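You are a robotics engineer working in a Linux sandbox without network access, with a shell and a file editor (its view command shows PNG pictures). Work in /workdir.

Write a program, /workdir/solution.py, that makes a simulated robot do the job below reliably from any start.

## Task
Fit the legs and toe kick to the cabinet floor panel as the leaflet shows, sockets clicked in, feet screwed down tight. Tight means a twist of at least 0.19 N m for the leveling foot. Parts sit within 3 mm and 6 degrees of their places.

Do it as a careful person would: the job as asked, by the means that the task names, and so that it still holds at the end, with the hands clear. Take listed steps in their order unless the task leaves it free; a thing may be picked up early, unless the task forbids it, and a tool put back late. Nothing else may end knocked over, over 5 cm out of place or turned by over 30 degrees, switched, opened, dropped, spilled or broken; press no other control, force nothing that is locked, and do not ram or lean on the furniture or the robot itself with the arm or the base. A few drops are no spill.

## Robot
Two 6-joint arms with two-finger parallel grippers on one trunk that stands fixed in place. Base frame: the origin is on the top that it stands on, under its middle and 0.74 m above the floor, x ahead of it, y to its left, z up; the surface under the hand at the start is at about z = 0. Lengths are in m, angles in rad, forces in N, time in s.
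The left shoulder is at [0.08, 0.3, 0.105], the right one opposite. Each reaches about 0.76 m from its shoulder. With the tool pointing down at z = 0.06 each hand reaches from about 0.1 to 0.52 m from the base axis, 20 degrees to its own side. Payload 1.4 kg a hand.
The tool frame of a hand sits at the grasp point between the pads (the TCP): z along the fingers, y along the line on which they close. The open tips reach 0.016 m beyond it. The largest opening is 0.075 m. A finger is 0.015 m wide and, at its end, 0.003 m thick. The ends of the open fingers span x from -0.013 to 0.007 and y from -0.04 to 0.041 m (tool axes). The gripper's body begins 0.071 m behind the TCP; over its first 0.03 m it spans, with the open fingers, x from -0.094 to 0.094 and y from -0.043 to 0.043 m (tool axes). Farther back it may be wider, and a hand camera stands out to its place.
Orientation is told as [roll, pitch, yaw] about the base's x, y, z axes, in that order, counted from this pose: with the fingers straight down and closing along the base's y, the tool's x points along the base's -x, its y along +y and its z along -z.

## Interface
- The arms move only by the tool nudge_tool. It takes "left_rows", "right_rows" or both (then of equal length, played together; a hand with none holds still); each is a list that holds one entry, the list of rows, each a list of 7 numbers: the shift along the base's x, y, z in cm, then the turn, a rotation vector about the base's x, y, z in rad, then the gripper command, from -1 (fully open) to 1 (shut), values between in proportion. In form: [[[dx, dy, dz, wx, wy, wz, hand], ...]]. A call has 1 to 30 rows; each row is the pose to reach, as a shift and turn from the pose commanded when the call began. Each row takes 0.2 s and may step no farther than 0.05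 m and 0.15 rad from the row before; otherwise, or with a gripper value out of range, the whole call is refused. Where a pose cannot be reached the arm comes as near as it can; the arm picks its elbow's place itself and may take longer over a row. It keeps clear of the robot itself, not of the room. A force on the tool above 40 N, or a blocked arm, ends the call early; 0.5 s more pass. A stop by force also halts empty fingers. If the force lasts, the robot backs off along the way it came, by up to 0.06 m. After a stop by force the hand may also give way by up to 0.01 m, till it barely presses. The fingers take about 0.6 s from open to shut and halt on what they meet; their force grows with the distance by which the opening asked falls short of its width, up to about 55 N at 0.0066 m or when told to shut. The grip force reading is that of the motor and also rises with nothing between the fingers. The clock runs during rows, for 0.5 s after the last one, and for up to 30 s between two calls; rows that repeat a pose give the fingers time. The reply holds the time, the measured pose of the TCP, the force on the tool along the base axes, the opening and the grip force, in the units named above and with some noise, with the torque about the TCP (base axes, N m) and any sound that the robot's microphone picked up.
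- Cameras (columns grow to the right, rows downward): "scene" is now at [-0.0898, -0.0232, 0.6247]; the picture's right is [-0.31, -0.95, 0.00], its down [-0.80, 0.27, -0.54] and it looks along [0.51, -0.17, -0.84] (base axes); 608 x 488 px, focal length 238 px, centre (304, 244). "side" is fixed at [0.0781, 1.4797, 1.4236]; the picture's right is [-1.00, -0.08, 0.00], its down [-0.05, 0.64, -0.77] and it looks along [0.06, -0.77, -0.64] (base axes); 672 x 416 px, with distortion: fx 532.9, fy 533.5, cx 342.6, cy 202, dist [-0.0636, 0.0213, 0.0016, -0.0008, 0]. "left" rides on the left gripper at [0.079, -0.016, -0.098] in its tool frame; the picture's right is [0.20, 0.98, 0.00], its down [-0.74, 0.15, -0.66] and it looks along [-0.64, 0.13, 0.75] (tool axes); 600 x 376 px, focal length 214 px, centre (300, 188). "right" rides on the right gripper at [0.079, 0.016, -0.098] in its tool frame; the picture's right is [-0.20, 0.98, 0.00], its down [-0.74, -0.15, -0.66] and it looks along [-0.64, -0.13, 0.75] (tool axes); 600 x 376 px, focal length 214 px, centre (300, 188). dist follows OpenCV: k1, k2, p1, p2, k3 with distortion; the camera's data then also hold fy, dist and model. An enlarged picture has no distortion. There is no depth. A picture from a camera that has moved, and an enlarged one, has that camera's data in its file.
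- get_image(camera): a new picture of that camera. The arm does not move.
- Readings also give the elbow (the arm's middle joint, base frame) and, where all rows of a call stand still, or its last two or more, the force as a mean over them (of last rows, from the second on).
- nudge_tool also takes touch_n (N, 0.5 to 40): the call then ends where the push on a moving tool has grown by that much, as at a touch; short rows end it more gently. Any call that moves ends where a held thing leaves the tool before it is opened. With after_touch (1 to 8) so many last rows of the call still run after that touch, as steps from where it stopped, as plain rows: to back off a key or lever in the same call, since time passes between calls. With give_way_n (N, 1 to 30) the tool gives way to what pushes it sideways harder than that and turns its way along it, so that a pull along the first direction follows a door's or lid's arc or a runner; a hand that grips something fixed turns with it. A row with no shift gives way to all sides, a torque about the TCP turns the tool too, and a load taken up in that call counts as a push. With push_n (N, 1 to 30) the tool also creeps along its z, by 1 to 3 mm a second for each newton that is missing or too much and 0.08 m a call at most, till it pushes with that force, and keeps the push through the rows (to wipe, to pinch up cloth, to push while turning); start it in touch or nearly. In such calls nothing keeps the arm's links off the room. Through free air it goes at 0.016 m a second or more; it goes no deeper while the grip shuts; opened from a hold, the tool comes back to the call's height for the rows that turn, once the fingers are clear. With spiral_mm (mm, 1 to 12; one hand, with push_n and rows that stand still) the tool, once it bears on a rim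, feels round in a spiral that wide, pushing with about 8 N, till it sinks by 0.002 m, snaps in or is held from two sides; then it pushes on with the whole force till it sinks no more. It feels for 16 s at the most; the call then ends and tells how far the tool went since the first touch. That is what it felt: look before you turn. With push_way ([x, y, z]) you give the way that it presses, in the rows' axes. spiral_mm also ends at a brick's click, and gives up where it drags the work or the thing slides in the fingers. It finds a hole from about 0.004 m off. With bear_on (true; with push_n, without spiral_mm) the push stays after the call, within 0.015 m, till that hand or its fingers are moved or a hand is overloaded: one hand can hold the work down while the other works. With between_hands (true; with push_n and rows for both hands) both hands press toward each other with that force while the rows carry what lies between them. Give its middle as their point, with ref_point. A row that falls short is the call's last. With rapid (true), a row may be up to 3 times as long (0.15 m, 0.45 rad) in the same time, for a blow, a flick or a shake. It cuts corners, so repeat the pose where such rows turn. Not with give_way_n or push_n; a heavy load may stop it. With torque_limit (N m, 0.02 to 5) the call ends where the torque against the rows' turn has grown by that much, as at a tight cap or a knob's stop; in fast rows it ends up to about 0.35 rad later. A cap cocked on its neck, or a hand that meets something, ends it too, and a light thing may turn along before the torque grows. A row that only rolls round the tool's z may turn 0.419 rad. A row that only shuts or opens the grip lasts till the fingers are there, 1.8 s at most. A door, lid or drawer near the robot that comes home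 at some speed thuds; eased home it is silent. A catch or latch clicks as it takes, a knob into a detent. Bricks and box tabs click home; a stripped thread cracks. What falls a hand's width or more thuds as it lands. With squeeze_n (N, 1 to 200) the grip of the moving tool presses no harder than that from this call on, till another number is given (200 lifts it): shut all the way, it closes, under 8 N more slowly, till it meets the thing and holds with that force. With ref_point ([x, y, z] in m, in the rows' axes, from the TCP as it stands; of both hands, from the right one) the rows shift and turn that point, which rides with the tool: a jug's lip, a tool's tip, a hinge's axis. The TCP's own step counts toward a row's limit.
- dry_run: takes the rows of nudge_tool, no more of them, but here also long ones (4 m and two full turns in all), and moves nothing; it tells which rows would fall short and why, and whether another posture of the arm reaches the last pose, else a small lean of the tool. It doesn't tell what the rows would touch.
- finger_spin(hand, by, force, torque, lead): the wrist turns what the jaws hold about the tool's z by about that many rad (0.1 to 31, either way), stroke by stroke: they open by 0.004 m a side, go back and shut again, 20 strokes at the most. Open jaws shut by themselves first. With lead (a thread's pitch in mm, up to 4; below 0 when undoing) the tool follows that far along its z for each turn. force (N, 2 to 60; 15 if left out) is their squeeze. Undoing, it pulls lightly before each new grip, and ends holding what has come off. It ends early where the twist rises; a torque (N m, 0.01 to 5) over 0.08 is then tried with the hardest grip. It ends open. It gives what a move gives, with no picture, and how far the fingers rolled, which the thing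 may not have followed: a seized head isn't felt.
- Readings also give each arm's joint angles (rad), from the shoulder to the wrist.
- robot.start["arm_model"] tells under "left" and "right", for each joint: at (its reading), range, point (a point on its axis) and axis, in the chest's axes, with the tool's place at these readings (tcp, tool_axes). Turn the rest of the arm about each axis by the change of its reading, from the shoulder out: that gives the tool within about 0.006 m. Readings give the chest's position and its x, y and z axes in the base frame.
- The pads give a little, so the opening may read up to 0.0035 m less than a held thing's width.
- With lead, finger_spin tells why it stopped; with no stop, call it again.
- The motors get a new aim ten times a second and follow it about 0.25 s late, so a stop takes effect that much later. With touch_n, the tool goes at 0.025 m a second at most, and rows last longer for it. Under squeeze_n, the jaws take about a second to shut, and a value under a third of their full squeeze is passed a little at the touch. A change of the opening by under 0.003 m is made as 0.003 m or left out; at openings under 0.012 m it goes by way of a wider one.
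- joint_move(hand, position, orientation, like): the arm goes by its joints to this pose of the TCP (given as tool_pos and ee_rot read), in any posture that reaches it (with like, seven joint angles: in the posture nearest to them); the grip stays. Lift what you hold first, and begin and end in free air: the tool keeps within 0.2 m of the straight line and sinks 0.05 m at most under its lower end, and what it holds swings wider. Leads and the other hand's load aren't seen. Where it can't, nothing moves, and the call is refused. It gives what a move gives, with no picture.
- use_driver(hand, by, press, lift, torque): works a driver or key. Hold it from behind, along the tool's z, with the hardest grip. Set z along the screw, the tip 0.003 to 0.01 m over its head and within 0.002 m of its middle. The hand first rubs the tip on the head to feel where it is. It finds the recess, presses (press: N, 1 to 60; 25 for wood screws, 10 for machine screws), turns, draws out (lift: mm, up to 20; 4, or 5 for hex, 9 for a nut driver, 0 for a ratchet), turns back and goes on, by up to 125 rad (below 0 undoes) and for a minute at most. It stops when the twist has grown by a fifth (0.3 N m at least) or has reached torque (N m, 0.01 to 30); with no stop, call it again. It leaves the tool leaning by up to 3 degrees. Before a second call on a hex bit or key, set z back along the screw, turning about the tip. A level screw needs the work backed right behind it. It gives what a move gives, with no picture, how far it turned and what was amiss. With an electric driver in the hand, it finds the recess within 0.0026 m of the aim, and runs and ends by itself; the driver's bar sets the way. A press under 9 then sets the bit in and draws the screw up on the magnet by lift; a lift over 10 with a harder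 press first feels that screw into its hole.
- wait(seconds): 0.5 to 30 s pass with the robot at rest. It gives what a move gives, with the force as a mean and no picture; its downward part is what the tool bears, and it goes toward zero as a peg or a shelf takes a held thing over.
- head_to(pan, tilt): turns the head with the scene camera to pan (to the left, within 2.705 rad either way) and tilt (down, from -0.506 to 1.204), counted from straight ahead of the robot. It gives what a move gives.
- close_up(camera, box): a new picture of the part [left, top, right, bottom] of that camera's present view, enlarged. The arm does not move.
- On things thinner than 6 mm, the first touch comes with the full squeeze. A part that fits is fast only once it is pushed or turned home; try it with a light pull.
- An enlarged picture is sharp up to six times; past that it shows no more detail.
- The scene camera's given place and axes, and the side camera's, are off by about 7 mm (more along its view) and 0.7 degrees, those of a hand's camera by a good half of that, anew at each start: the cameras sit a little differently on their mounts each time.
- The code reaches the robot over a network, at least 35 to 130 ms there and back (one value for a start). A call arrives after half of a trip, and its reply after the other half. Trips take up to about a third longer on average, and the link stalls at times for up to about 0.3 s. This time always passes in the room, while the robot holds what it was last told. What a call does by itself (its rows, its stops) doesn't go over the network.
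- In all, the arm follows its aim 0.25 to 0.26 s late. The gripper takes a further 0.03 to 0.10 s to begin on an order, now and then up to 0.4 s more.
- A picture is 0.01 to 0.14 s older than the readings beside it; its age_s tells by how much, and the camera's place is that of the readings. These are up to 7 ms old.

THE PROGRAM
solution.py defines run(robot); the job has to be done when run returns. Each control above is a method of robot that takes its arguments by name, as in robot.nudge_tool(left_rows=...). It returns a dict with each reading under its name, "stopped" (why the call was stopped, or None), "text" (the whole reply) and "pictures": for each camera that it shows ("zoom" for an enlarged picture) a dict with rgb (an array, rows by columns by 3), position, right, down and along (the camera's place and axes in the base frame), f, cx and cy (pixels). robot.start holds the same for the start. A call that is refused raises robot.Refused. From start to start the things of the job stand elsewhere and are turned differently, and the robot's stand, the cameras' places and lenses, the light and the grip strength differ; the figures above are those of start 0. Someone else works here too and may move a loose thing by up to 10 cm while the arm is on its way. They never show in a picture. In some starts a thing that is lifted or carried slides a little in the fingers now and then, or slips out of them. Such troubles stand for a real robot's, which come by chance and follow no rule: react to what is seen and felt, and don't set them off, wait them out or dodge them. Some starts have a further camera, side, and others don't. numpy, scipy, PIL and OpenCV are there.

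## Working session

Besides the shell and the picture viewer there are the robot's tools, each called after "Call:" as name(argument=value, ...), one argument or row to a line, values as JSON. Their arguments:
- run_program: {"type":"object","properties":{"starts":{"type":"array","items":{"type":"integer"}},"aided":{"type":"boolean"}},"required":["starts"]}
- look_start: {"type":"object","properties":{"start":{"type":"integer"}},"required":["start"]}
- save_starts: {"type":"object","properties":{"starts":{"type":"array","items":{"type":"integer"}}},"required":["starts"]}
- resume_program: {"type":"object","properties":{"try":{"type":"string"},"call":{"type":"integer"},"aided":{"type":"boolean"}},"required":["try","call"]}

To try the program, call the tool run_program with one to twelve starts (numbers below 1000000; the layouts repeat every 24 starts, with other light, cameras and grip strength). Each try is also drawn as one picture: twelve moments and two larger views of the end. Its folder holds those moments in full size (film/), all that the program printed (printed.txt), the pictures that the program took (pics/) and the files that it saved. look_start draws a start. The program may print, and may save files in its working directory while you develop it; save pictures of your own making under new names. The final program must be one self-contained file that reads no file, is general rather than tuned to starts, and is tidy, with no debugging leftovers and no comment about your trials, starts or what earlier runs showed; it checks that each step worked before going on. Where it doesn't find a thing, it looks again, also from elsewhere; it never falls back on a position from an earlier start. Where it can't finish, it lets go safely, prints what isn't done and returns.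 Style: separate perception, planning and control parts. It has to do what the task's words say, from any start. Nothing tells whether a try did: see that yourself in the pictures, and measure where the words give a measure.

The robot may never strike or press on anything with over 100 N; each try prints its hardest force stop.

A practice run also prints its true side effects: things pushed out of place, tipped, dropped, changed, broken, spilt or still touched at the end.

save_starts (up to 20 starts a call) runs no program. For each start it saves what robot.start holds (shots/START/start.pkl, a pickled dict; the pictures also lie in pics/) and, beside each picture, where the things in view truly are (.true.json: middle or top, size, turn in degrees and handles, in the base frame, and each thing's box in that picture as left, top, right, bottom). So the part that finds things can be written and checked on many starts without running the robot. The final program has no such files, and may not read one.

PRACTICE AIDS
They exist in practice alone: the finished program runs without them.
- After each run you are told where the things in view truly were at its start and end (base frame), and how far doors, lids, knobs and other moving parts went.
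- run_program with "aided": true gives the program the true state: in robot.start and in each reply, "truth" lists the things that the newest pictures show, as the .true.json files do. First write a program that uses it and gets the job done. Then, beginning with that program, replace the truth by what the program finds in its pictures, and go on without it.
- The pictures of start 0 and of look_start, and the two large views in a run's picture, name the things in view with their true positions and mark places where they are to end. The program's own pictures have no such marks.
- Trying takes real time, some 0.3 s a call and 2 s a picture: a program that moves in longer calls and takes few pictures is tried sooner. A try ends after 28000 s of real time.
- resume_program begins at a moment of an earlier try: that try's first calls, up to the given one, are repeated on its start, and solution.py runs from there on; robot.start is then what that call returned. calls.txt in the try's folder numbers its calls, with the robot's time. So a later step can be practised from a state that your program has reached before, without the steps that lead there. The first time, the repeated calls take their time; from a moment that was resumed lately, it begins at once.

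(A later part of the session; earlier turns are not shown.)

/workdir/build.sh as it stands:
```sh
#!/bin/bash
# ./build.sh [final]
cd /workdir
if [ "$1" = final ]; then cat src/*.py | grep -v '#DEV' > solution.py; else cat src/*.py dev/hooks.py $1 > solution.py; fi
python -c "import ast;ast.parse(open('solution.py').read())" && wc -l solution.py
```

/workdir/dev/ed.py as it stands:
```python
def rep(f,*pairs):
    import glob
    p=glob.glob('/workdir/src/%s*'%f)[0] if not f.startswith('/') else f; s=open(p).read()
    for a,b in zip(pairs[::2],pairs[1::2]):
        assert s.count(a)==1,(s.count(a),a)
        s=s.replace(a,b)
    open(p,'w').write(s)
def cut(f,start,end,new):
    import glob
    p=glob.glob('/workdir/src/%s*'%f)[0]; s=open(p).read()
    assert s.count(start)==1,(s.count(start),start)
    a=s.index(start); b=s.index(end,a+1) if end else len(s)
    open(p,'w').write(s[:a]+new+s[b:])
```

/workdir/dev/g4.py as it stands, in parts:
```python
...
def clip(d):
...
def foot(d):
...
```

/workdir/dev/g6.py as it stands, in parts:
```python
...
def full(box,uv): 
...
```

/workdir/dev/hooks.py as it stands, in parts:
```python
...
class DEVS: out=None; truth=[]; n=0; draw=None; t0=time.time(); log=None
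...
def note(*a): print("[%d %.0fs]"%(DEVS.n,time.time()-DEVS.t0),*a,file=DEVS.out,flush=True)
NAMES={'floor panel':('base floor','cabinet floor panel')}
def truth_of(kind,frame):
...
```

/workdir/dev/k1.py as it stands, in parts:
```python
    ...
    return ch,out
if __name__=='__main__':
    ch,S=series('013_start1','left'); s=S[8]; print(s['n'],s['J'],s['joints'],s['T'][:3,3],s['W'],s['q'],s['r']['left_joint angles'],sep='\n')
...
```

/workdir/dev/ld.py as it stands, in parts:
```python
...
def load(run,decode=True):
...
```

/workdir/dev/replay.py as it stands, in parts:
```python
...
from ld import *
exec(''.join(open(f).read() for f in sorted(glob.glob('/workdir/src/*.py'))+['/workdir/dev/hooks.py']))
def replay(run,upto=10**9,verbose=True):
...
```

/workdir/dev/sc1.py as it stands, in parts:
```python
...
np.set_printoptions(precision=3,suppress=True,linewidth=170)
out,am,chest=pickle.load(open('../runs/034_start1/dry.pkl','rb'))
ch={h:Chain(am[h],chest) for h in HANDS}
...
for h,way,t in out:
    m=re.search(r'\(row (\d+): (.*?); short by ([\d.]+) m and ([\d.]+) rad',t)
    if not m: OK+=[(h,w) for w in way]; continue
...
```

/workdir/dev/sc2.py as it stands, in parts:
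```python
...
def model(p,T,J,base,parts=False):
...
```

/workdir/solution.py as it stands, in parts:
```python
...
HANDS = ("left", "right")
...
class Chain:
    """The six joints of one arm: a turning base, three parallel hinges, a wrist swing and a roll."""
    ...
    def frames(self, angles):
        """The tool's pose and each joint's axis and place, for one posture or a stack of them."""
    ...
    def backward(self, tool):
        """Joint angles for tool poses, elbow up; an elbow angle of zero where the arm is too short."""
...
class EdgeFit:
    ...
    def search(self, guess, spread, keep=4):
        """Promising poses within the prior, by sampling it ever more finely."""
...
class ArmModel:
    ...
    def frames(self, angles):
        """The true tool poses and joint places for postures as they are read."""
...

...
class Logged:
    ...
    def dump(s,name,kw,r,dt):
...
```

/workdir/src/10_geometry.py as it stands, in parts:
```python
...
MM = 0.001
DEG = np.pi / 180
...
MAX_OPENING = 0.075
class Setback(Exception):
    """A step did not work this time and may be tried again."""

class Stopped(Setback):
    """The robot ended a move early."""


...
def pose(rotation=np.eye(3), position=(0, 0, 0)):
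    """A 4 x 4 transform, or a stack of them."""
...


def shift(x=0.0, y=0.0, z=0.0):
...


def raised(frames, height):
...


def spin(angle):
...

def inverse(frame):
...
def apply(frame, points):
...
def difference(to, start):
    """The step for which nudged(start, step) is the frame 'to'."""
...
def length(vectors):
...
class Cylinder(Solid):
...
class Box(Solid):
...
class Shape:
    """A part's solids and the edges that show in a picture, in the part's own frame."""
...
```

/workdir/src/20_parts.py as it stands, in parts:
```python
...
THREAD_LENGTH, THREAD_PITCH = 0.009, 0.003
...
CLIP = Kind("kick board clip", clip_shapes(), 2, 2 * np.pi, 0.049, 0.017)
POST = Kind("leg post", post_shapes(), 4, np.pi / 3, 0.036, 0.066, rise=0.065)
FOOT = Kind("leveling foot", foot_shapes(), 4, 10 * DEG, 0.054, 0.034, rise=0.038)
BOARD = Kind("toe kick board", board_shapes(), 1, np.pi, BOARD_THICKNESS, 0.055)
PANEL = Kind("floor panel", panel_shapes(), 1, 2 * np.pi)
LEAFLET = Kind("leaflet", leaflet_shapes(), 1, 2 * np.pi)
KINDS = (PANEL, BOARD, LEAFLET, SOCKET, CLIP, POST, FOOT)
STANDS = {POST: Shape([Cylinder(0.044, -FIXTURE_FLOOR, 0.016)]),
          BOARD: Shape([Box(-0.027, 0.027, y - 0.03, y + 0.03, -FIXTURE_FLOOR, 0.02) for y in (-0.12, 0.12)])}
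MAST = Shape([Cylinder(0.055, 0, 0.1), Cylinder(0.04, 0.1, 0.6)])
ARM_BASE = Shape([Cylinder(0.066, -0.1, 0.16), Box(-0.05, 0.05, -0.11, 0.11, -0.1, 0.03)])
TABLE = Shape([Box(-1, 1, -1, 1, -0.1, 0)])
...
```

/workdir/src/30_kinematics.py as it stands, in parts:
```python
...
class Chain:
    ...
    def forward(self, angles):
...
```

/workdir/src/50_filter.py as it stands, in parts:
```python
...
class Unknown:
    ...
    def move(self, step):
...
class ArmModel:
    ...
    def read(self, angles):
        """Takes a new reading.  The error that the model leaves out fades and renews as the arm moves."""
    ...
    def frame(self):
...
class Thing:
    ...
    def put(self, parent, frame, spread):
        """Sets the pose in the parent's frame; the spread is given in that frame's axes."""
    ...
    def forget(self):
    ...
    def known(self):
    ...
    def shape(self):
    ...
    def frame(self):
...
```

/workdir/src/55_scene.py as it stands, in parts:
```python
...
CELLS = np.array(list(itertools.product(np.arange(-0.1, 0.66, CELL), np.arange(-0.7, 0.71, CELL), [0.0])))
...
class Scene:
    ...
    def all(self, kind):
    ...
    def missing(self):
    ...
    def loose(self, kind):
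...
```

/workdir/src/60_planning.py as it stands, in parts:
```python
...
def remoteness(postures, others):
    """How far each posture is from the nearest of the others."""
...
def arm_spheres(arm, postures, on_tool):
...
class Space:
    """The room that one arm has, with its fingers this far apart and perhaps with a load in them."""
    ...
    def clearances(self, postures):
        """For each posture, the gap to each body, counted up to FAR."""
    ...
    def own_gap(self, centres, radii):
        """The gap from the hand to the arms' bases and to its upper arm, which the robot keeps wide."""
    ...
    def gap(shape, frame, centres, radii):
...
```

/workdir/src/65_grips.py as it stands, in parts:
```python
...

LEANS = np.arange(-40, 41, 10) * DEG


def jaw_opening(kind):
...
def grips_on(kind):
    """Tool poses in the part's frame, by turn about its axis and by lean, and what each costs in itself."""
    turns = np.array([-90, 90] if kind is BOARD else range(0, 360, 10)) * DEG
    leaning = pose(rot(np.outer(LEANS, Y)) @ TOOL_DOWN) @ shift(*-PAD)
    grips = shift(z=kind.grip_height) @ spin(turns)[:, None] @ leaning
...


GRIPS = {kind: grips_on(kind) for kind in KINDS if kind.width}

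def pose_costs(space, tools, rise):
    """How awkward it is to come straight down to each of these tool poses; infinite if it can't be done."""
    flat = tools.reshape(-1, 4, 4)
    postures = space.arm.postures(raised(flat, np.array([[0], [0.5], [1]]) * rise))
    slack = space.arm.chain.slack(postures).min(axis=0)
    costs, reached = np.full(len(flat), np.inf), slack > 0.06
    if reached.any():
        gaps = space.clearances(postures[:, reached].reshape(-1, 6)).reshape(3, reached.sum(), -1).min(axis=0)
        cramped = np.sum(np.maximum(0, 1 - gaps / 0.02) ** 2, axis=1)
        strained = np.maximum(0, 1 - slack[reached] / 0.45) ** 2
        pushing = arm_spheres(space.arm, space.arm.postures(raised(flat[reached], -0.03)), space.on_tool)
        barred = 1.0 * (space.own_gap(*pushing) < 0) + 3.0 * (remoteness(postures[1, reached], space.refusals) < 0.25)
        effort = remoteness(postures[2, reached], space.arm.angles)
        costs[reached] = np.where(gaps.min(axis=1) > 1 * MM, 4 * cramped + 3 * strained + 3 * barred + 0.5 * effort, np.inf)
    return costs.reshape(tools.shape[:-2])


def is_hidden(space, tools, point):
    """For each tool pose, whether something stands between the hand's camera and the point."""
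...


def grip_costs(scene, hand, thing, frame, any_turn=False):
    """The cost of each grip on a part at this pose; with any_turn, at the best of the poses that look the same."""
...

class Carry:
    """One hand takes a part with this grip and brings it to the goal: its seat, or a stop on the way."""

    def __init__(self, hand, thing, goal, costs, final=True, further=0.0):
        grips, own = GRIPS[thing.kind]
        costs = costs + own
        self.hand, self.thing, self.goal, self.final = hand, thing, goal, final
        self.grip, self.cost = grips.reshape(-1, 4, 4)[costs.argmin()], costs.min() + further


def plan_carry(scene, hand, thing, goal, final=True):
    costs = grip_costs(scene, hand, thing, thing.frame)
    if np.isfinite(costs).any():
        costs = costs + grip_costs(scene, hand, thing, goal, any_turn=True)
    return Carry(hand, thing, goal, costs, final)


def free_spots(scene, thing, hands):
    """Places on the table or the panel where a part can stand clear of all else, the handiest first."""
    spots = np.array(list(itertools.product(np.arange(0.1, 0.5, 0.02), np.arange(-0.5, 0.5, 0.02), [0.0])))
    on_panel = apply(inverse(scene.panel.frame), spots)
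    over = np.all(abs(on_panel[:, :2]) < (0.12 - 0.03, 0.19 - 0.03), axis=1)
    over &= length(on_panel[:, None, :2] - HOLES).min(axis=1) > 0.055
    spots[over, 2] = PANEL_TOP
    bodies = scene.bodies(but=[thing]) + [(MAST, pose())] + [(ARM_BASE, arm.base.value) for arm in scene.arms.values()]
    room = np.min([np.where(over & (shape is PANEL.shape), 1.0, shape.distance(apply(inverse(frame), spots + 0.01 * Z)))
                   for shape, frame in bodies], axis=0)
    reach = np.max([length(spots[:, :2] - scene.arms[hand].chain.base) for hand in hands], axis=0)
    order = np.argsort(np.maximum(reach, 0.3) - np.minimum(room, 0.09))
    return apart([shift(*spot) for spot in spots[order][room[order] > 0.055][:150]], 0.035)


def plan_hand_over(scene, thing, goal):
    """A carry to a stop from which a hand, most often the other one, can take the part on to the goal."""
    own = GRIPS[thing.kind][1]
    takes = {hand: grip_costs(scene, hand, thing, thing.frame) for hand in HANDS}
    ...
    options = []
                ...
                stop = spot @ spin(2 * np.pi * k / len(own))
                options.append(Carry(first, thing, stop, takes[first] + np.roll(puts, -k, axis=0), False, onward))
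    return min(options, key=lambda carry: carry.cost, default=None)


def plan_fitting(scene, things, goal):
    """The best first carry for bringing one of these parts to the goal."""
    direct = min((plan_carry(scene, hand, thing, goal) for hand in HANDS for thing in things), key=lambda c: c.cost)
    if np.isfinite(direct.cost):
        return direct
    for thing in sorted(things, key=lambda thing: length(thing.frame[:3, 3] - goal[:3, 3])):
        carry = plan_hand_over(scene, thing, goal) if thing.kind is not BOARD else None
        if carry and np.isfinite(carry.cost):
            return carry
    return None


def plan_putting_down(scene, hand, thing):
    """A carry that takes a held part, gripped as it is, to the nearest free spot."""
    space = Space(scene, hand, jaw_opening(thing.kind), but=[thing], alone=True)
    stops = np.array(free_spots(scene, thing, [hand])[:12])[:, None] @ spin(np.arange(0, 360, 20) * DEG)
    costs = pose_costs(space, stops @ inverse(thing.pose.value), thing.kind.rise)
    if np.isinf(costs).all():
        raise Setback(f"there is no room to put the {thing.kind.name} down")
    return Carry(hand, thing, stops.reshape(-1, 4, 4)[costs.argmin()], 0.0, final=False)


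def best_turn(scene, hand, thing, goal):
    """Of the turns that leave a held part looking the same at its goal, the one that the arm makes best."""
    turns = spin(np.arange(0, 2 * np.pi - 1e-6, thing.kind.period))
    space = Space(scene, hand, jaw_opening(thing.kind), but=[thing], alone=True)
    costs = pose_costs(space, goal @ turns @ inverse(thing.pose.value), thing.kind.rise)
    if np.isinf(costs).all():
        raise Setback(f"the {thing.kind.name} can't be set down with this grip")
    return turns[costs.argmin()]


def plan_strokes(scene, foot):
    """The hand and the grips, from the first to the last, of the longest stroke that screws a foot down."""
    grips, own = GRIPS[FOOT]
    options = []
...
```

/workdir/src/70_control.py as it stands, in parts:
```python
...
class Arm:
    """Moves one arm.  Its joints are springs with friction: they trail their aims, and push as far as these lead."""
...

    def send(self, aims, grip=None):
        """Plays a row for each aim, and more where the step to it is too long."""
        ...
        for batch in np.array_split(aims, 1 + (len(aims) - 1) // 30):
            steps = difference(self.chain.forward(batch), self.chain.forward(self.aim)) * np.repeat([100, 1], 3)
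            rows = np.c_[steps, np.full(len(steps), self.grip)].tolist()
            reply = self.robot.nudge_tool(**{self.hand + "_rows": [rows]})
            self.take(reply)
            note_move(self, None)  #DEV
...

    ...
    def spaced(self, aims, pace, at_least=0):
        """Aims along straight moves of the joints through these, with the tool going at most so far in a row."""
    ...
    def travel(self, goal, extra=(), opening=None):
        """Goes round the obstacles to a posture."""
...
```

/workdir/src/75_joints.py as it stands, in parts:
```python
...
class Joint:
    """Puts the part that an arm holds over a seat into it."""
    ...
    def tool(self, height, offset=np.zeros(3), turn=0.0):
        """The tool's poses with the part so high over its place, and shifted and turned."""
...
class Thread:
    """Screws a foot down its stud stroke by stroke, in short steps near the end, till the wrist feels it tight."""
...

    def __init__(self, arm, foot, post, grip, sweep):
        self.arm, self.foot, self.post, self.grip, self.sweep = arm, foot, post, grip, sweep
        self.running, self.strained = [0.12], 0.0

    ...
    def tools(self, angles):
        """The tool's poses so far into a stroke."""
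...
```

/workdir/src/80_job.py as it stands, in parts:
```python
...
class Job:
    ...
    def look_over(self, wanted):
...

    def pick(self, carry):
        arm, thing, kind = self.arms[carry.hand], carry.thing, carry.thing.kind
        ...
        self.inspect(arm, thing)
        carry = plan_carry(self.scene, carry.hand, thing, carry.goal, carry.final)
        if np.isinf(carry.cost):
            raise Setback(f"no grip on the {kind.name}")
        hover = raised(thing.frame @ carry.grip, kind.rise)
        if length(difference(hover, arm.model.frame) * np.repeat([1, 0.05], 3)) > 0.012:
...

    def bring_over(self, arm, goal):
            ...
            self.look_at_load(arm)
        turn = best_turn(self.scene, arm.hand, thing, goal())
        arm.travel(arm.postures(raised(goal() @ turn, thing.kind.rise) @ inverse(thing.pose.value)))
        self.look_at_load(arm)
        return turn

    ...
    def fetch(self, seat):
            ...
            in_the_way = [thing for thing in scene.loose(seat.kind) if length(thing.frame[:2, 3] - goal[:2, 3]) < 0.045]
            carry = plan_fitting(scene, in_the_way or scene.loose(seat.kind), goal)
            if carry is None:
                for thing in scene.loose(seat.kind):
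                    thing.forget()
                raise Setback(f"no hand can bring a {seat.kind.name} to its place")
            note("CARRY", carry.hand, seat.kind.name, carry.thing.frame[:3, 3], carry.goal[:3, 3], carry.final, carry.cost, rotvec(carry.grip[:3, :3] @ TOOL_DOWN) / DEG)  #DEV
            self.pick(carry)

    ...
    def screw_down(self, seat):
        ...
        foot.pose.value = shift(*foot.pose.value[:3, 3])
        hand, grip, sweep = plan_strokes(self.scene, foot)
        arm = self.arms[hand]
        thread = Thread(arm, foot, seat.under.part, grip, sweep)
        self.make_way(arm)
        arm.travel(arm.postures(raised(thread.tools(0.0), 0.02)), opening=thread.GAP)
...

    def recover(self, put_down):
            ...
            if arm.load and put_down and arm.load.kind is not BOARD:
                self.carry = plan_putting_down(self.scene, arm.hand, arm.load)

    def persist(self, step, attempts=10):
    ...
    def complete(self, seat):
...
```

```bash
cd /workdir/dev; cat > mock.py <<'E'
# planning-only rehearsal on the saved starts:  mock.py q|v START...
import sys,glob,json,pickle,os
from ld import *
exec(''.join(open(f).read() for f in sorted(glob.glob('/workdir/src/*.py'))+['/workdir/dev/hooks.py']))
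def checkpoint(*a,**k): pass
def note_move(*a): pass
class FakeView:
    def __init__(s,sc): s.sc=sc
    def track_all(s): return {t:True for t in s.sc.things}
    def track(s,t,leeway=1): return True
    def find_spin(s,t): t.spin_known=True
    def find_missing(s): return np.zeros(len(CELLS),bool)
class FR:
    Refused=KeyboardInterrupt
    def __init__(s,st): s.start=st
STAT=dict(rows=0,calls=0,hand_overs=0,slow=0.)
def send(self,aims,grip=None):
    aims=self.spaced(aims,0.045,at_least=1); T=self.chain.forward(np.vstack([self.aim,aims])); d=difference(T[1:],T[:-1])
    assert length(d[:,:3]).max()<.05 and length(d[:,3:]).max()<.15,(length(d[:,:3]).max(),length(d[:,3:]).max())
    STAT['rows']+=len(aims); STAT['calls']+=1
    self.aim=self.model.angles=aims[-1]; self.trail*=0
    if grip is not None:
        self.grip=grip
        near=min((t for t in self.scene.known() if t.kind.width),key=lambda t:length(apply(t.frame,t.kind.grip_height*Z)[0]-self.model.frame[:3,3]))
        self.model.opening=near.kind.width if grip>.99 else (1-grip)/2*.075
Arm.send=send; Arm.look=lambda s,zoom_on=None: FakeView(s.scene)
Joint.make=lambda s: s.arm.move(s.tool(0.0))
def tighten(s):
    note('sweep',s.arm.hand,round(s.sweep/DEG)); STAT.setdefault('sweeps',[]).append(round(s.sweep/DEG)); s.foot.pose.value=raised(s.foot.pose.value,-THREAD_LENGTH)
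Thread.tighten=tighten
_sd=Job.set_down
def set_down(s,*a): STAT['hand_overs']+=1; _sd(s,*a)
Job.set_down=set_down
_path=Space.path
def path(s,*a):
    t=time.time()
    try: return _path(s,*a)
    finally: STAT['slow']=round(max(STAT['slow'],time.time()-t),1)
Space.path=path
def make(s,jig=0):
    st=pickle.load(open(f'/workdir/shots/{s}/start.pkl','rb')); job=Job(FR(st)); sc=job.scene; th={}
    for f in glob.glob(f'/workdir/shots/{s}/pics/*.true.json'):
        for t in json.load(open(f))['things']: th[(t['name'],tuple(t['centre']))]=t
    post0=min(k[1] for k in th if k[0]=='leg post')
    for t in th.values():
        k={'cabinet floor panel':PANEL,'base floor':PANEL,'cabinet base leaflet':LEAFLET}.get(t['name']) or next((k for k in KINDS if k.name==t['name']),None)
        b=next((x for x in sc.missing() if x.kind is k),None)
        if b is None: continue
        b.put(None,shift(*t['centre'])@spin((t['yaw']+90)*DEG)@shift(*-k.shape.middle),np.zeros((6,6))); b.spin_known=True; b.in_stand=k in STANDS
    if not sc.panel.known: sc.panel.put(None,shift(post0[0]+.09,post0[1]+.255),np.zeros((6,6)))
    if not sc.leaflet.known: sc.leaflet.put(None,sc.panel.frame@shift(.19),np.zeros((6,6)))
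    sc.calibrated=True; return job
if __name__=='__main__':
  for s in map(int,sys.argv[2:]):
    DEVS.out=sys.stdout if sys.argv[1]=='v' else open('/tmp/mock.txt','w')
    job=make(s); t=time.time(); STAT.update(rows=0,calls=0,hand_overs=0,slow=0,sweeps=[]); miss=[t.kind.name for t in job.scene.missing()]
    for seat in job.seats:
        if not job.persist(lambda: job.complete(seat),2): break
    DEVS.out.flush(); print(s,miss,sum(x.done for x in job.seats),STAT,'%.0fs'%(time.time()-t),flush=True)
E
(timeout 560 python mock.py q 0 2 4 6 8 10 12 14 16 18 20 22 > /tmp/m0.txt 2>&1 &) ; timeout 560 python mock.py q 1 3 5 7 9 11 13 15 17 19 21 23 > /tmp/m1.txt 2>&1; sleep 5; cat /tmp/m0.txt /tmp/m1.txt | cut -c1-200
```

```text
0 [] 15 {'rows': 1338, 'calls': 212, 'hand_overs': 1, 'slow': 7.6, 'sweeps': [140, 140, 140, 100]} 33s
Setback: no hand can bring a leg post to its place
Setback: no hand gets to a viewpoint
2 [] 9 {'rows': 743, 'calls': 118, 'hand_overs': 0, 'slow': 1.5, 'sweeps': []} 14s
Setback: no free path
4 [] 15 {'rows': 1265, 'calls': 211, 'hand_overs': 0, 'slow': 24.1, 'sweeps': [140, 140, 140, 100]} 46s
Setback: no free path
6 [] 15 {'rows': 1329, 'calls': 205, 'hand_overs': 1, 'slow': 22.6, 'sweeps': [140, 140, 140, 100]} 55s
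8 [] 15 {'rows': 1342, 'calls': 211, 'hand_overs': 1, 'slow': 3.6, 'sweeps': [140, 140, 140, 110]} 24s
10 [] 15 {'rows': 1228, 'calls': 210, 'hand_overs': 0, 'slow': 5.5, 'sweeps': [140, 140, 140, 100]} 25s
Setback: no hand gets to a viewpoint
Setback: no hand gets to a viewpoint
12 ['leveling foot'] 14 {'rows': 1286, 'calls': 195, 'hand_overs': 1, 'slow': 10.3, 'sweeps': [140, 140, 140]} 30s
14 [] 15 {'rows': 1277, 'calls': 211, 'hand_overs': 0, 'slow': 3.5, 'sweeps': [140, 140, 140, 110]} 23s
Setback: no hand can bring a leg post to its place
Setback: no hand gets to a viewpoint
16 [] 9 {'rows': 765, 'calls': 126, 'hand_overs': 1, 'slow': 1.8, 'sweeps': []} 19s
Setback: no hand can bring a leg post to its place
Setback: no hand gets to a viewpoint
18 [] 9 {'rows': 680, 'calls': 115, 'hand_overs': 0, 'slow': 1.8, 'sweeps': []} 14s
Setback: no hand can bring a leg post to its place
Setback: no hand gets to a viewpoint
20 [] 9 {'rows': 772, 'calls': 126, 'hand_overs': 1, 'slow': 1.8, 'sweeps': []} 15s
22 [] 15 {'rows': 1234, 'calls': 201, 'hand_overs': 0, 'slow': 2.2, 'sweeps': [140, 140, 140, 110]} 20s
Setback: no free path
1 [] 15 {'rows': 1238, 'calls': 203, 'hand_overs': 0, 'slow': 25.7, 'sweeps': [140, 140, 140, 110]} 49s
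3 [] 15 {'rows': 1278, 'calls': 205, 'hand_overs': 0, 'slow': 4.8, 'sweeps': [140, 140, 140, 110]} 28s
5 [] 15 {'rows': 1401, 'calls': 220, 'hand_overs': 1, 'slow': 3.9, 'sweeps': [140, 140, 140, 110]} 28s
7 [] 15 {'rows': 1364, 'calls': 218, 'hand_overs': 1, 'slow': 24.9, 'sweeps': [140, 140, 140, 110]} 56s
Setback: no hand can bring a leg post to its place
Setback: no hand gets to a viewpoint
9 [] 9 {'rows': 715, 'calls': 112, 'hand_overs': 0, 'slow': 3.8, 'sweeps': []} 18s
Setback: no hand can bring a leveling foot to its place
Setback: no hand gets to a viewpoint
11 [] 14 {'rows': 1129, 'calls': 186, 'hand_overs': 0, 'slow': 4.8, 'sweeps': [150, 140, 140]} 25s
Setback: no hand can bring a leg post to its place
Setback: no hand gets to a viewpoint
13 [] 9 {'rows': 671, 'calls': 118, 'hand_overs': 0, 'slow': 1.7, 'sweeps': []} 15s
15 [] 15 {'rows': 1331, 'calls': 206, 'hand_overs': 1, 'slow': 7.2, 'sweeps': [140, 140, 140, 110]} 32s
17 [] 15 {'rows': 1251, 'calls': 200, 'hand_overs': 0, 'slow': 2.4, 'sweeps': [140, 140, 140, 100]} 21s
19 [] 15 {'rows': 1277, 'calls': 212, 'hand_overs': 0, 'slow': 20.9, 'sweeps': [140, 140, 140, 110]} 38s
21 [] 15 {'rows': 1302, 'calls': 213, 'hand_overs': 1, 'slow': 4.0, 'sweeps': [140, 140, 140, 110]} 25s
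Setback: no free path
23 [] 15 {'rows': 1301, 'calls': 209, 'hand_overs': 1, 'slow': 27.7, 'sweeps': [140, 140, 140, 110]} 48s
```

```bash
cd /workdir/dev; cat > sc4.py <<'E'
import sys,re,pickle; sys.path.insert(0,'..')
from solution import *
from scipy.optimize import least_squares
np.set_printoptions(precision=3,suppress=True,linewidth=170)
out,am,chest=pickle.load(open('../runs/034_start1/dry.pkl','rb'))
ch={h:Chain(am[h],chest) for h in HANDS}
F=[];G=[];sh=[]
for h,way,t in out:
    m=re.search(r'\(row (\d+): (.*?); short by ([\d.]+) m and ([\d.]+) rad',t)
    if not m or 'body' not in m[2]: continue
    k=int(m[1])-1
    if k<6: continue
    d=way[k][:3,3]-way[k-1][:3,3]; n=length(d); d/=n; sh.append((float(m[3]),n,float(m[4])))
    F.append((h,way[k])); G.append((h,pose(way[k][:3,:3],way[k][:3,3]-d*float(m[3]))))
sh=np.array(sh); print(np.histogram(sh[:,0]*1e3,np.arange(0,24))[0], (sh[:,2]>0).mean())
def geo(L):
    T=np.array([w for h,w in L]); q=np.array([ch[h].backward(w) for h,w in L]); J=np.array([ch[h].frames(a)[2] for (h,w),a in zip(L,q)]); base=np.array([np.r_[ch[h].base,0] for h,w in L])
    return T,q,J,base
pickle.dump((geo(F),geo(G),sh),open('sc4.pk','wb'))
T,q,J,base=geo(G)
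import matplotlib; matplotlib.use('Agg'); import matplotlib.pyplot as plt
fig,ax=plt.subplots(2,3,figsize=(16,9))
near=length(T[:,:2,3]-base[:,:2])<0.2
for a,(n,p) in zip(ax.ravel(),[('cam',(0.083,0,-0.105)),('tip',(0,0,0.016)),('rail',(-0.044,0,-0.087))]):
    P=apply(T,[p])[:,0]; r=length(P[:,:2]-base[:,:2]); s=a.scatter(r[near],P[near,2],c=np.cos(q[near,5]),s=8); a.set_title(n); a.set_aspect('equal'); a.grid()
ax[1,0].scatter(q[near,2],q[near,3],c=np.cos(q[near,5]),s=8)
plt.savefig('../pics/a.png',dpi=70)
E
python sc4.py
```

```text
[  0   0   0  58  87 125 108 129  87  82  84 100 117  59  68  58   9   0   0   0   0   0   0] 0.0Traceback (most recent call last):
  File "/workdir/dev/sc4.py", line 21, in <module>
    import matplotlib; matplotlib.use('Agg'); import matplotlib.pyplot as plt
    ^^^^^^^^^^^^^^^^^
ModuleNotFoundError: No module named 'matplotlib'
```

```bash
cd /workdir/dev; cat > sc5.py <<'E'
import sys,re,pickle; sys.path.insert(0,'..')
from solution import *
from scipy.optimize import least_squares
np.set_printoptions(precision=3,suppress=True,linewidth=170)
_,(T,q,J,base),sh=pickle.load(open('sc4.pk','rb')); _,(To,qo,Jo,bo)=pickle.load(open('sc.pk','rb'))
def cyl(P,r,top): 
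    s=np.hypot(P[...,0],P[...,1])-r; e=P[...,2]-top
    return np.hypot(np.maximum(s,0),np.maximum(e,0))+np.minimum(np.maximum(s,e),0)
def seg(P,a,b):
    d=(b-a)[:,None]; t=np.clip(((P-a[:,None])*d).sum(-1)/(d*d).sum(-1),0,1)[...,None]; return length(P-a[:,None]-t*d)
def box(P,lo,hi):
    b=np.maximum(np.array(lo)-P,P-np.array(hi)); return length(np.maximum(b,0))+np.minimum(b.max(-1),0)
N=13
def model(p,T,q,J,base,parts=False):
    S=p[N:].reshape(-1,4); S=np.vstack([S,S*(1,-1,1,1)])
    P=apply(T,S[:,:3]); r=abs(S[:,3]); Q=P-base[:,None]
    b=np.arctan2(*(J[:,3,:2]-base[:,:2]).T[::-1]); R=apply(spin(-b),Q)
    g=[box(Q,(-p[0],-p[0],-1),(p[0],p[0],p[1]))-r, box(Q,(-p[2],-p[3],-1),(p[2],p[3],p[4]))-r, seg(P,J[:,1],J[:,2])-p[5]-r, cyl(P,p[6],p[7])-r,cyl(P,p[8],p[9])-r,box(R,(-0.03,-p[11],0.06),(p[10],p[11],p[12]))-r]
    if parts==2: return g
    G=np.stack([a.min(1) for a in g],1)
    return G if parts else G.min(1)
p0=np.r_[0.04,0.07,0.045,0.1,0.02,0.035,0.05,0.05,0.02,0.5,0.055,0.04,0.14, np.array([(0,0.04,0.016,0.005),(-0.03,0.045,-0.01,0.005),(0.0,0.06,-0.052,0.008),(-0.07,0.055,-0.052,0.008),(0.09,0.014,-0.10,0.015),(0.06,0.014,-0.13,0.015),(-0.044,0.0,-0.15,0.036),(-0.08,0.04,-0.1,0.015)]).ravel()]
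near=np.argsort(model(p0,To,qo,Jo,bo))[:2000]
def res(p): return np.r_[model(p,T,q,J,base),2*np.minimum(model(p,To[near],qo[near],Jo[near],bo[near])+0.003,0),0.1*(p-p0)]*1e3
r=least_squares(res,p0,loss='soft_l1',f_scale=2,x_scale=0.01,max_nfev=60); p=r.x
print(p[:N]); print(p[N:].reshape(-1,4))
G=model(p,T,q,J,base,True)
for k in range(6):
    s=G.argmin(1)==k
    if s.any(): print(k,s.sum(),np.percentile(G[s,k],[0,5,25,50,75,95,99,100]))
print(np.percentile(model(p,To,qo,Jo,bo),[0,.1,1,5]))
g=np.min(model(p,T,q,J,base,2),0); n=g.shape[1]//2; i=g.argmin(1)%n
for k in range(n):
    if (i==k).any(): print('sphere',k,(i==k).sum(),np.percentile(g.min(1)[i==k],[5,50,95]))
E
python sc5.py
```

```text
[0.046 0.071 0.046 0.107 0.059 0.035 0.058 0.073 0.012 0.5   0.067 0.038 0.146]
[[-0.002  0.043 -0.     0.002]
 [-0.044  0.045 -0.021 -0.   ]
 [ 0.003  0.061 -0.059 -0.   ]
 [-0.07   0.06  -0.06   0.002]
 [ 0.098  0.014 -0.103 -0.   ]
 [ 0.059  0.015 -0.136  0.   ]
 [-0.025 -0.032 -0.147  0.   ]
 [-0.076  0.016 -0.101  0.019]]
0 2 [-0.002 -0.002 -0.002 -0.001 -0.001 -0.    -0.    -0.   ]
1 173 [-0.031 -0.012 -0.003  0.001  0.005  0.014  0.018  0.02 ]
2 62 [-0.015 -0.013 -0.007  0.002  0.005  0.014  0.019  0.021]
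3 190 [-0.019 -0.008 -0.003  0.001  0.007  0.015  0.023  0.025]
4 178 [-0.01  -0.008 -0.002  0.003  0.009  0.019  0.033  0.033]
5 566 [-0.022 -0.009 -0.003  0.     0.004  0.01   0.017  0.021]
[-0.02  -0.014 -0.004  0.005]
sphere 0 286 [-0.009  0.001  0.012]
sphere 1 78 [-0.006  0.     0.011]
sphere 2 319 [-0.008  0.     0.01 ]
sphere 3 144 [-0.009  0.001  0.015]
sphere 4 254 [-0.015  0.002  0.015]
sphere 5 45 [-0.007  0.004  0.019]
sphere 6 7 [-0.001  0.003  0.009]
sphere 7 38 [-0.007  0.001  0.026]
```

```bash
cd /workdir/dev; python - <<'E'
import pickle,re,collections
out,am,chest=pickle.load(open('../runs/034_start1/dry.pkl','rb'))
C=collections.Counter(); ex={}
for h,w,t in out:
    k=re.sub(r'[-\d.]+(, [-\d.]+)*','N',t).replace('left','H').replace('right','H')+(' LAST' if re.search(r'\b26 \(',t) else ''); C[k]+=1; ex[k]=t
for k,v in C.most_common(14): print(v,k)
print([ex[k] for k in C if 'LAST' not in k][:4])
E
python - <<'E'
import sys; sys.path.insert(0,'/workdir/dev'); import os; os.chdir('/workdir/dev')
from mock import *
DEVS.out=sys.stdout
job=make(2)
try: job.look_over({h:np.ones(len(CELLS)) for h in HANDS})
except Exception as e: print(e)
print(job.picture)
E
```

```text
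1404 H hand would fall short: row N (row N: the arm would meet the robot's body; short by N m and N rad; no clear posture reaches the last pose from here) LAST
322 H hand would fall short: row N (row N: joint N at its end (N is at the shoulder); short by N m and N rad; no clear posture reaches the last pose from here) LAST
72 H hand would fall short: row N (row N: the arm would meet the robot's body; short by N m and N rad; no clear posture reaches the last pose from here; it does with the tool turned by [N] rad about the base axes) LAST
21 H hand would fall short: row N (row N: joint N at its end (N is at the shoulder); short by N m and N rad; no clear posture reaches the last pose from here; it does with the tool turned by [N] rad about the base axes) LAST
12 every row is in reach
['every row is in reach']
[0 0s] mount left 0.856152979305713
[0 0s] mount right 0.8205675035664777
no hand gets to a viewpoint
<mock.Picture object at 0x7f54f62d2210>
```

```bash
cd /workdir; sed -n '/^def link_spheres/,/def path/p' src/60_planning.py
```

```text
def link_spheres(joints):
    """Spheres along the upper arm, the forearm and, from the index WRIST on, the wrist."""
    spans = [(1, 2, (0.15, 0.4, 0.7, 1.0), 0.04), (2, 3, (0.2, 0.4, 0.6, 0.8, 1.0), 0.04), (3, 4, (0.5, 1.0), 0.04)]
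    centres = [(1 - t) * joints[..., a, :] + t * joints[..., b, :] for a, b, ts, _ in spans for t in ts]
    return np.stack(centres, axis=-2), np.array([radius for _, _, ts, radius in spans for _ in ts])


def arm_spheres(arm, postures, on_tool):
    tools, joints = arm.frames(postures)
    centres, radii = link_spheres(joints)
    return np.concatenate([centres, apply(tools, on_tool[:, :3])], axis=-2), np.r_[radii, on_tool[:, 3]]


class Space:
    """The room that one arm has, with its fingers this far apart and perhaps with a load in them."""

    def __init__(self, scene, hand, opening, load=None, but=(), extra=(), alone=False):
        self.arm, self.on_tool, self.refusals = scene.arms[hand], hand_spheres(opening), scene.refusals[hand]
        if load:
            skin = apply(load.pose.value, load.shape.skin())
            self.on_tool = np.vstack([self.on_tool, np.c_[skin, np.zeros(len(skin))]])
        self.bodies = [(shape, pose()) for shape in (TABLE, SURROUNDINGS, MAST)] + list(extra)
        self.bodies += scene.bodies(but=[load, *but])
        self.bases = [arm.base.value for arm in scene.arms.values()]
        other = next(arm for arm in scene.arms.values() if arm is not self.arm)
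        self.other = None if alone else arm_spheres(other, other.angles, hand_spheres(other.opening)[-24:])

    def clearances(self, postures):
        """For each posture, the gap to each body, counted up to FAR."""
        centres, radii = arm_spheres(self.arm, postures, self.on_tool)
        gaps = [self.gap(shape, frame, centres, radii) for shape, frame in self.bodies]
        gaps.append(self.own_gap(centres, radii))
        if self.other:
            gaps.append(self.sphere_gap(centres, radii, self.other[0][None], self.other[1] + 0.01))
        return np.minimum(np.transpose(gaps), FAR)

    def own_gap(self, centres, radii):
        """The gap from the hand to the arms' bases and to its upper arm, which the robot keeps wide."""
        gaps = [self.gap(ARM_BASE, frame, centres[:, WRIST:], radii[WRIST:]) for frame in self.bases]
        return np.min(gaps + [self.sphere_gap(centres[:, WRIST + 2:], radii[WRIST + 2:], centres[:, :3], [0.058] * 3)], axis=0)

    @staticmethod
    def gap(shape, frame, centres, radii):
        near = length(centres - apply(frame, shape.middle)) < shape.radius + radii + FAR
        gaps = np.full(near.shape, FAR + radii.max())
        if near.any():
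            gaps[near] = shape.distance(apply(inverse(frame), centres[near]))
        return (gaps - radii).min(axis=1)

    @staticmethod
    def sphere_gap(centres, radii, others, other_radii):
        gaps = [(length(centres - others[:, k:k + 1]) - radii).min(axis=1) - radius for k, radius in enumerate(other_radii)]
        return np.min(gaps, axis=0)

    def path(self, goal, random):
```

```bash
cd /workdir; python - <<'E'
import sys; sys.path.insert(0,'dev')
from ed import *
rep('20','ARM_BASE = Shape([Cylinder(0.066, -0.1, 0.16), Box(-0.05, 0.05, -0.11, 0.11, -0.1, 0.03)])',
'ARM_BASE = Shape([Cylinder(0.055, -0.1, 0.15), Box(-0.044, 0.044, -0.107, 0.107, -0.1, 0.03)])')
rep('60','''        gaps = [self.gap(shape, frame, centres, radii) for shape, frame in self.bodies]
        gaps.append(self.own_gap''','''        gaps = [self.gap(shape, frame, centres[:, 1:], radii[1:]) for shape, frame in self.bodies]
        gaps.append(self.own_gap''','[0.058] * 3','radii[:3]',''', which the robot keeps wide."""''','''."""''')
cut('65','def pose_costs(','def is_hidden','''def pose_costs(space, tools, rise):
    """How awkward it is to come straight down to each of these tool poses; infinite if it can't be done."""
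    flat = tools.reshape(-1, 4, 4)
    postures = space.arm.postures(raised(flat, np.array([[0], [0.5], [1]]) * rise))
    slack = space.arm.chain.slack(postures).min(axis=0)
    refused = remoteness(postures[0], space.refusals)
    costs, reached = np.full(len(flat), np.inf), (slack > 0.06) & (refused > 0.08)
    if reached.any():
        gaps = space.clearances(postures[:, reached].reshape(-1, 6)).reshape(3, reached.sum(), -1).min(axis=0)
        cramped = np.sum(np.maximum(0, 1 - gaps / 0.02) ** 2, axis=1)
        strained = np.maximum(0, 1 - slack[reached] / 0.45) ** 2 + np.maximum(0, 1 - refused[reached] / 0.4)
        effort = remoteness(postures[2, reached], space.arm.angles)
        costs[reached] = np.where(gaps.min(axis=1) > 1 * MM, 4 * cramped + 3 * strained + 0.5 * effort, np.inf)
    return costs.reshape(tools.shape[:-2])


''')
cut('65','class Carry:','def free_spots','''class Carry:
    """One hand takes a part with this grip and brings it to the goal: its seat if final, else a stop on the way."""

    def __init__(self, hand, thing, grip, goal, cost, final):
        self.hand, self.thing, self.grip, self.goal, self.cost, self.final = hand, thing, grip, goal, cost, final
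        self.tools = [goal @ grip] if thing.held else [thing.frame @ grip, goal @ grip]


def cheapest(plans):
    return min((plan for plan in plans if plan and np.isfinite(plan.cost)), key=lambda plan: plan.cost, default=None)


def best_grip(kind, costs):
    grips, own = GRIPS[kind]
    return grips.reshape(-1, 4, 4)[np.argmin(costs + own)], np.min(costs + own)


def plan_arrival(scene, hand, thing, grip, goals, final, cost=0.0):
    """The carry to the handiest of these goals, with any turn that leaves the part looking the same."""
    goals = np.reshape(goals, (-1, 1, 4, 4)) @ spin(np.arange(0, 2 * np.pi - 1e-6, thing.kind.period))
    costs = pose_costs(Space(scene, hand, jaw_opening(thing.kind), but=[thing], alone=True), goals @ grip, thing.kind.rise)
    return Carry(hand, thing, grip, goals.reshape(-1, 4, 4)[costs.argmin()], cost, final) if np.isfinite(costs).any() else None


def plan_carry(scene, hand, thing, goal, final=True):
    if thing.held:
        return plan_arrival(scene, hand, thing, inverse(thing.pose.value), goal, final)
    costs = grip_costs(scene, hand, thing, thing.frame)
    if np.isfinite(costs).any():
        grip, cost = best_grip(thing.kind, costs + grip_costs(scene, hand, thing, goal, any_turn=True))
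        return cheapest([plan_arrival(scene, hand, thing, grip, goal, final, cost)])
    return None


''')
rep('65','''                options.append(Carry(first, thing, stop, takes[first] + np.roll(puts, -k, axis=0), False, onward))
    return min(options, key=lambda carry: carry.cost, default=None)
''','''                grip, cost = best_grip(thing.kind, takes[first] + np.roll(puts, -k, axis=0))
                options.append(Carry(first, thing, grip, stop, cost + onward, final=False))
    return cheapest(options)
''')
cut('65','def plan_fitting(',None,'''def plan_fitting(scene, things, goal):
    """The best first carry for bringing one of these parts to the goal."""
    nearest = sorted(things, key=lambda thing: length(thing.frame[:3, 3] - goal[:3, 3]))
    hand_overs = filter(None, (plan_hand_over(scene, thing, goal) for thing in nearest if thing.kind is not BOARD))
    return cheapest(plan_carry(scene, hand, thing, goal) for hand in HANDS for thing in things) or next(hand_overs, None)


def plan_putting_down(scene, hand, thing):
    """A carry that takes a held part, gripped as it is, to a free spot."""
    stops = np.array(free_spots(scene, thing, [hand])[:12])[:, None] @ spin(np.arange(0, thing.kind.period, 20 * DEG))
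    return plan_arrival(scene, hand, thing, inverse(thing.pose.value), stops, final=False)


class Strokes:
    """A hand screws a foot down by turning through these grips, again and again."""

    def __init__(self, hand, foot, grips, cost):
        self.hand, self.grip, self.sweep, self.cost = hand, grips[0], (len(grips) - 1) * GRIP_STEP, cost
        self.tools = foot @ grips[[0, len(grips) // 2, -1]]


def plan_strokes(scene, foot):
    grips, own = GRIPS[FOOT]
    frame, options = foot.frame @ shift(z=-THREAD_LENGTH), []
    for hand in HANDS:
        space = Space(scene, hand, MAX_OPENING, but=[foot], alone=True)
        costs = pose_costs(space, frame @ grips, THREAD_LENGTH + 0.02) + own
        for first, leaning in np.argwhere(np.isfinite(costs)):
            turns = (first - np.arange(len(grips))) % len(grips)
            turns = turns[:np.isinf(costs[turns, leaning]).argmax()]
            for count in range(4, len(turns) + 1):
                cost = np.sum(0.3 * costs[turns[:count], leaning] / count) + 60 / count
                options.append(Strokes(hand, frame, grips[turns[:count], leaning], cost))
    return cheapest(options)
''')
rep('65','LEANS = np.arange(-40, 41, 10) * DEG\n','GRIP_STEP = 10 * DEG\nLEANS = np.arange(-40, 41, 10) * DEG\n',
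'''    turns = np.array([-90, 90] if kind is BOARD else range(0, 360, 10)) * DEG
''','''    turns = np.array([-90, 90]) * DEG if kind is BOARD else np.arange(0, 2 * np.pi - 1e-6, GRIP_STEP)
''')
rep('70','''            steps = difference(self.chain.forward(batch), self.chain.forward(self.aim)) * np.repeat([100, 1], 3)
            rows = np.c_[steps, np.full(len(steps), self.grip)].tolist()
            reply = self.robot.nudge_tool(**{self.hand + "_rows": [rows]})
''','''            reply = self.robot.nudge_tool(**self.rows(batch))
''','''    def send(self, aims, grip=None):''','''    def rows(self, aims):
        steps = difference(self.chain.forward(aims), self.chain.forward(self.aim)) * np.repeat([100, 1], 3)
        return {self.hand + "_rows": [np.c_[steps, np.full(len(steps), self.grip)].tolist()]}

    def can_reach(self, tool, rise):
        """Asks the robot, where the hand gets near its body, whether it will come down to this pose and push there."""
        postures = self.model.postures(raised(tool, np.array([0, -0.02, rise])))
        space = Space(self.scene, self.hand, MAX_OPENING, alone=True)
        for posture in postures[space.own_gap(*arm_spheres(self.model, postures, space.on_tool)) < 0.025]:
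            if "no clear posture" in self.robot.dry_run(**self.rows(np.linspace(self.aim, posture, 9)[1:]))["text"]:
                self.scene.refusals[self.hand].append(postures[0])
                note("REFUSED", self.hand, tool[:3, 3], postures[0])  #DEV
                return False
        return True

    def send(self, aims, grip=None):''')
rep('75','''    def __init__(self, arm, foot, post, grip, sweep):
        self.arm, self.foot, self.post, self.grip, self.sweep = arm, foot, post, grip, sweep
''','''    def __init__(self, arm, foot, post, strokes):
        self.arm, self.foot, self.post, self.grip, self.sweep = arm, foot, post, strokes.grip, strokes.sweep
''')
rep('80','''    def pick(self, carry):''','''    def vetted(self, kind, planner, *arguments):
        """Plans anew till the robot agrees that it can get to the plan's poses."""
        for _ in range(25):
            plan = planner(self.scene, *arguments)
            if plan is None:
                break
            if all(self.arms[plan.hand].can_reach(tool, kind.rise) for tool in plan.tools):
                return plan
        raise Unreachable(f"no hand can do this with the {kind.name}")

    def pick(self, carry):''','''        carry = plan_carry(self.scene, carry.hand, thing, carry.goal, carry.final)
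        if np.isinf(carry.cost):
            raise Setback(f"no grip on the {kind.name}")
''','''        carry = self.vetted(kind, plan_carry, carry.hand, thing, carry.goal, carry.final)
''','''        turn = best_turn(self.scene, arm.hand, thing, goal())
        arm.travel(arm.postures(raised(goal() @ turn, thing.kind.rise) @ inverse(thing.pose.value)))
''','''        carry = self.vetted(thing.kind, plan_carry, arm.hand, thing, goal())
        turn = inverse(goal()) @ carry.goal
        arm.travel(arm.postures(raised(carry.goal, thing.kind.rise) @ carry.grip))
''','''            carry = plan_fitting(scene, in_the_way or scene.loose(seat.kind), goal)
            if carry is None:
                for thing in scene.loose(seat.kind):
                    thing.forget()
                raise Setback(f"no hand can bring a {seat.kind.name} to its place")
''','''            try:
                carry = self.vetted(seat.kind, plan_fitting, in_the_way or scene.loose(seat.kind), goal)
            except Unreachable:
                for thing in scene.loose(seat.kind):
                    thing.forget()
                raise
''','''        hand, grip, sweep = plan_strokes(self.scene, foot)
        arm = self.arms[hand]
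        thread = Thread(arm, foot, seat.under.part, grip, sweep)
''','''        strokes = self.vetted(FOOT, plan_strokes, foot)
        arm = self.arms[strokes.hand]
        thread = Thread(arm, foot, seat.under.part, strokes)
''','self.carry = plan_putting_down(self.scene, arm.hand, arm.load)','self.carry = self.vetted(arm.load.kind, plan_putting_down, arm.hand, arm.load)')
rep('10','''class Stopped(Setback):''','''class Unreachable(Setback):
    """No plan was found."""


class Stopped(Setback):''')
rep('/workdir/dev/mock.py','Arm.send=send;','Arm.can_reach=lambda s,t,r: True\nArm.send=send;')
E
./build.sh; cd dev; (timeout 560 python mock.py q 0 2 16 12  > /tmp/m0.txt 2>&1 &) ; timeout 560 python mock.py q 9 11 13 5 > /tmp/m1.txt 2>&1; sleep 15; cat /tmp/m0.txt /tmp/m1.txt | cut -c1-200
```

```text
2252 solution.py
0 [] 15 {'rows': 1369, 'calls': 211, 'hand_overs': 1, 'slow': 13.3, 'sweeps': [130, 140, 140, 100]} 35s
Setback: no free path
2 [] 15 {'rows': 1244, 'calls': 198, 'hand_overs': 0, 'slow': 32.3, 'sweeps': [140, 150, 140, 70]} 58s
16 [] 15 {'rows': 1212, 'calls': 201, 'hand_overs': 0, 'slow': 5.1, 'sweeps': [140, 150, 140, 70]} 21s
9 [] 15 {'rows': 1206, 'calls': 202, 'hand_overs': 0, 'slow': 4.7, 'sweeps': [140, 150, 140, 70]} 25s
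11 [] 15 {'rows': 1219, 'calls': 202, 'hand_overs': 0, 'slow': 4.4, 'sweeps': [150, 140, 140, 140]} 24s
Setback: no free path
13 [] 15 {'rows': 1194, 'calls': 202, 'hand_overs': 0, 'slow': 31.2, 'sweeps': [140, 150, 140, 70]} 59s
5 [] 15 {'rows': 1405, 'calls': 218, 'hand_overs': 1, 'slow': 3.5, 'sweeps': [130, 140, 140, 110]} 23s
```

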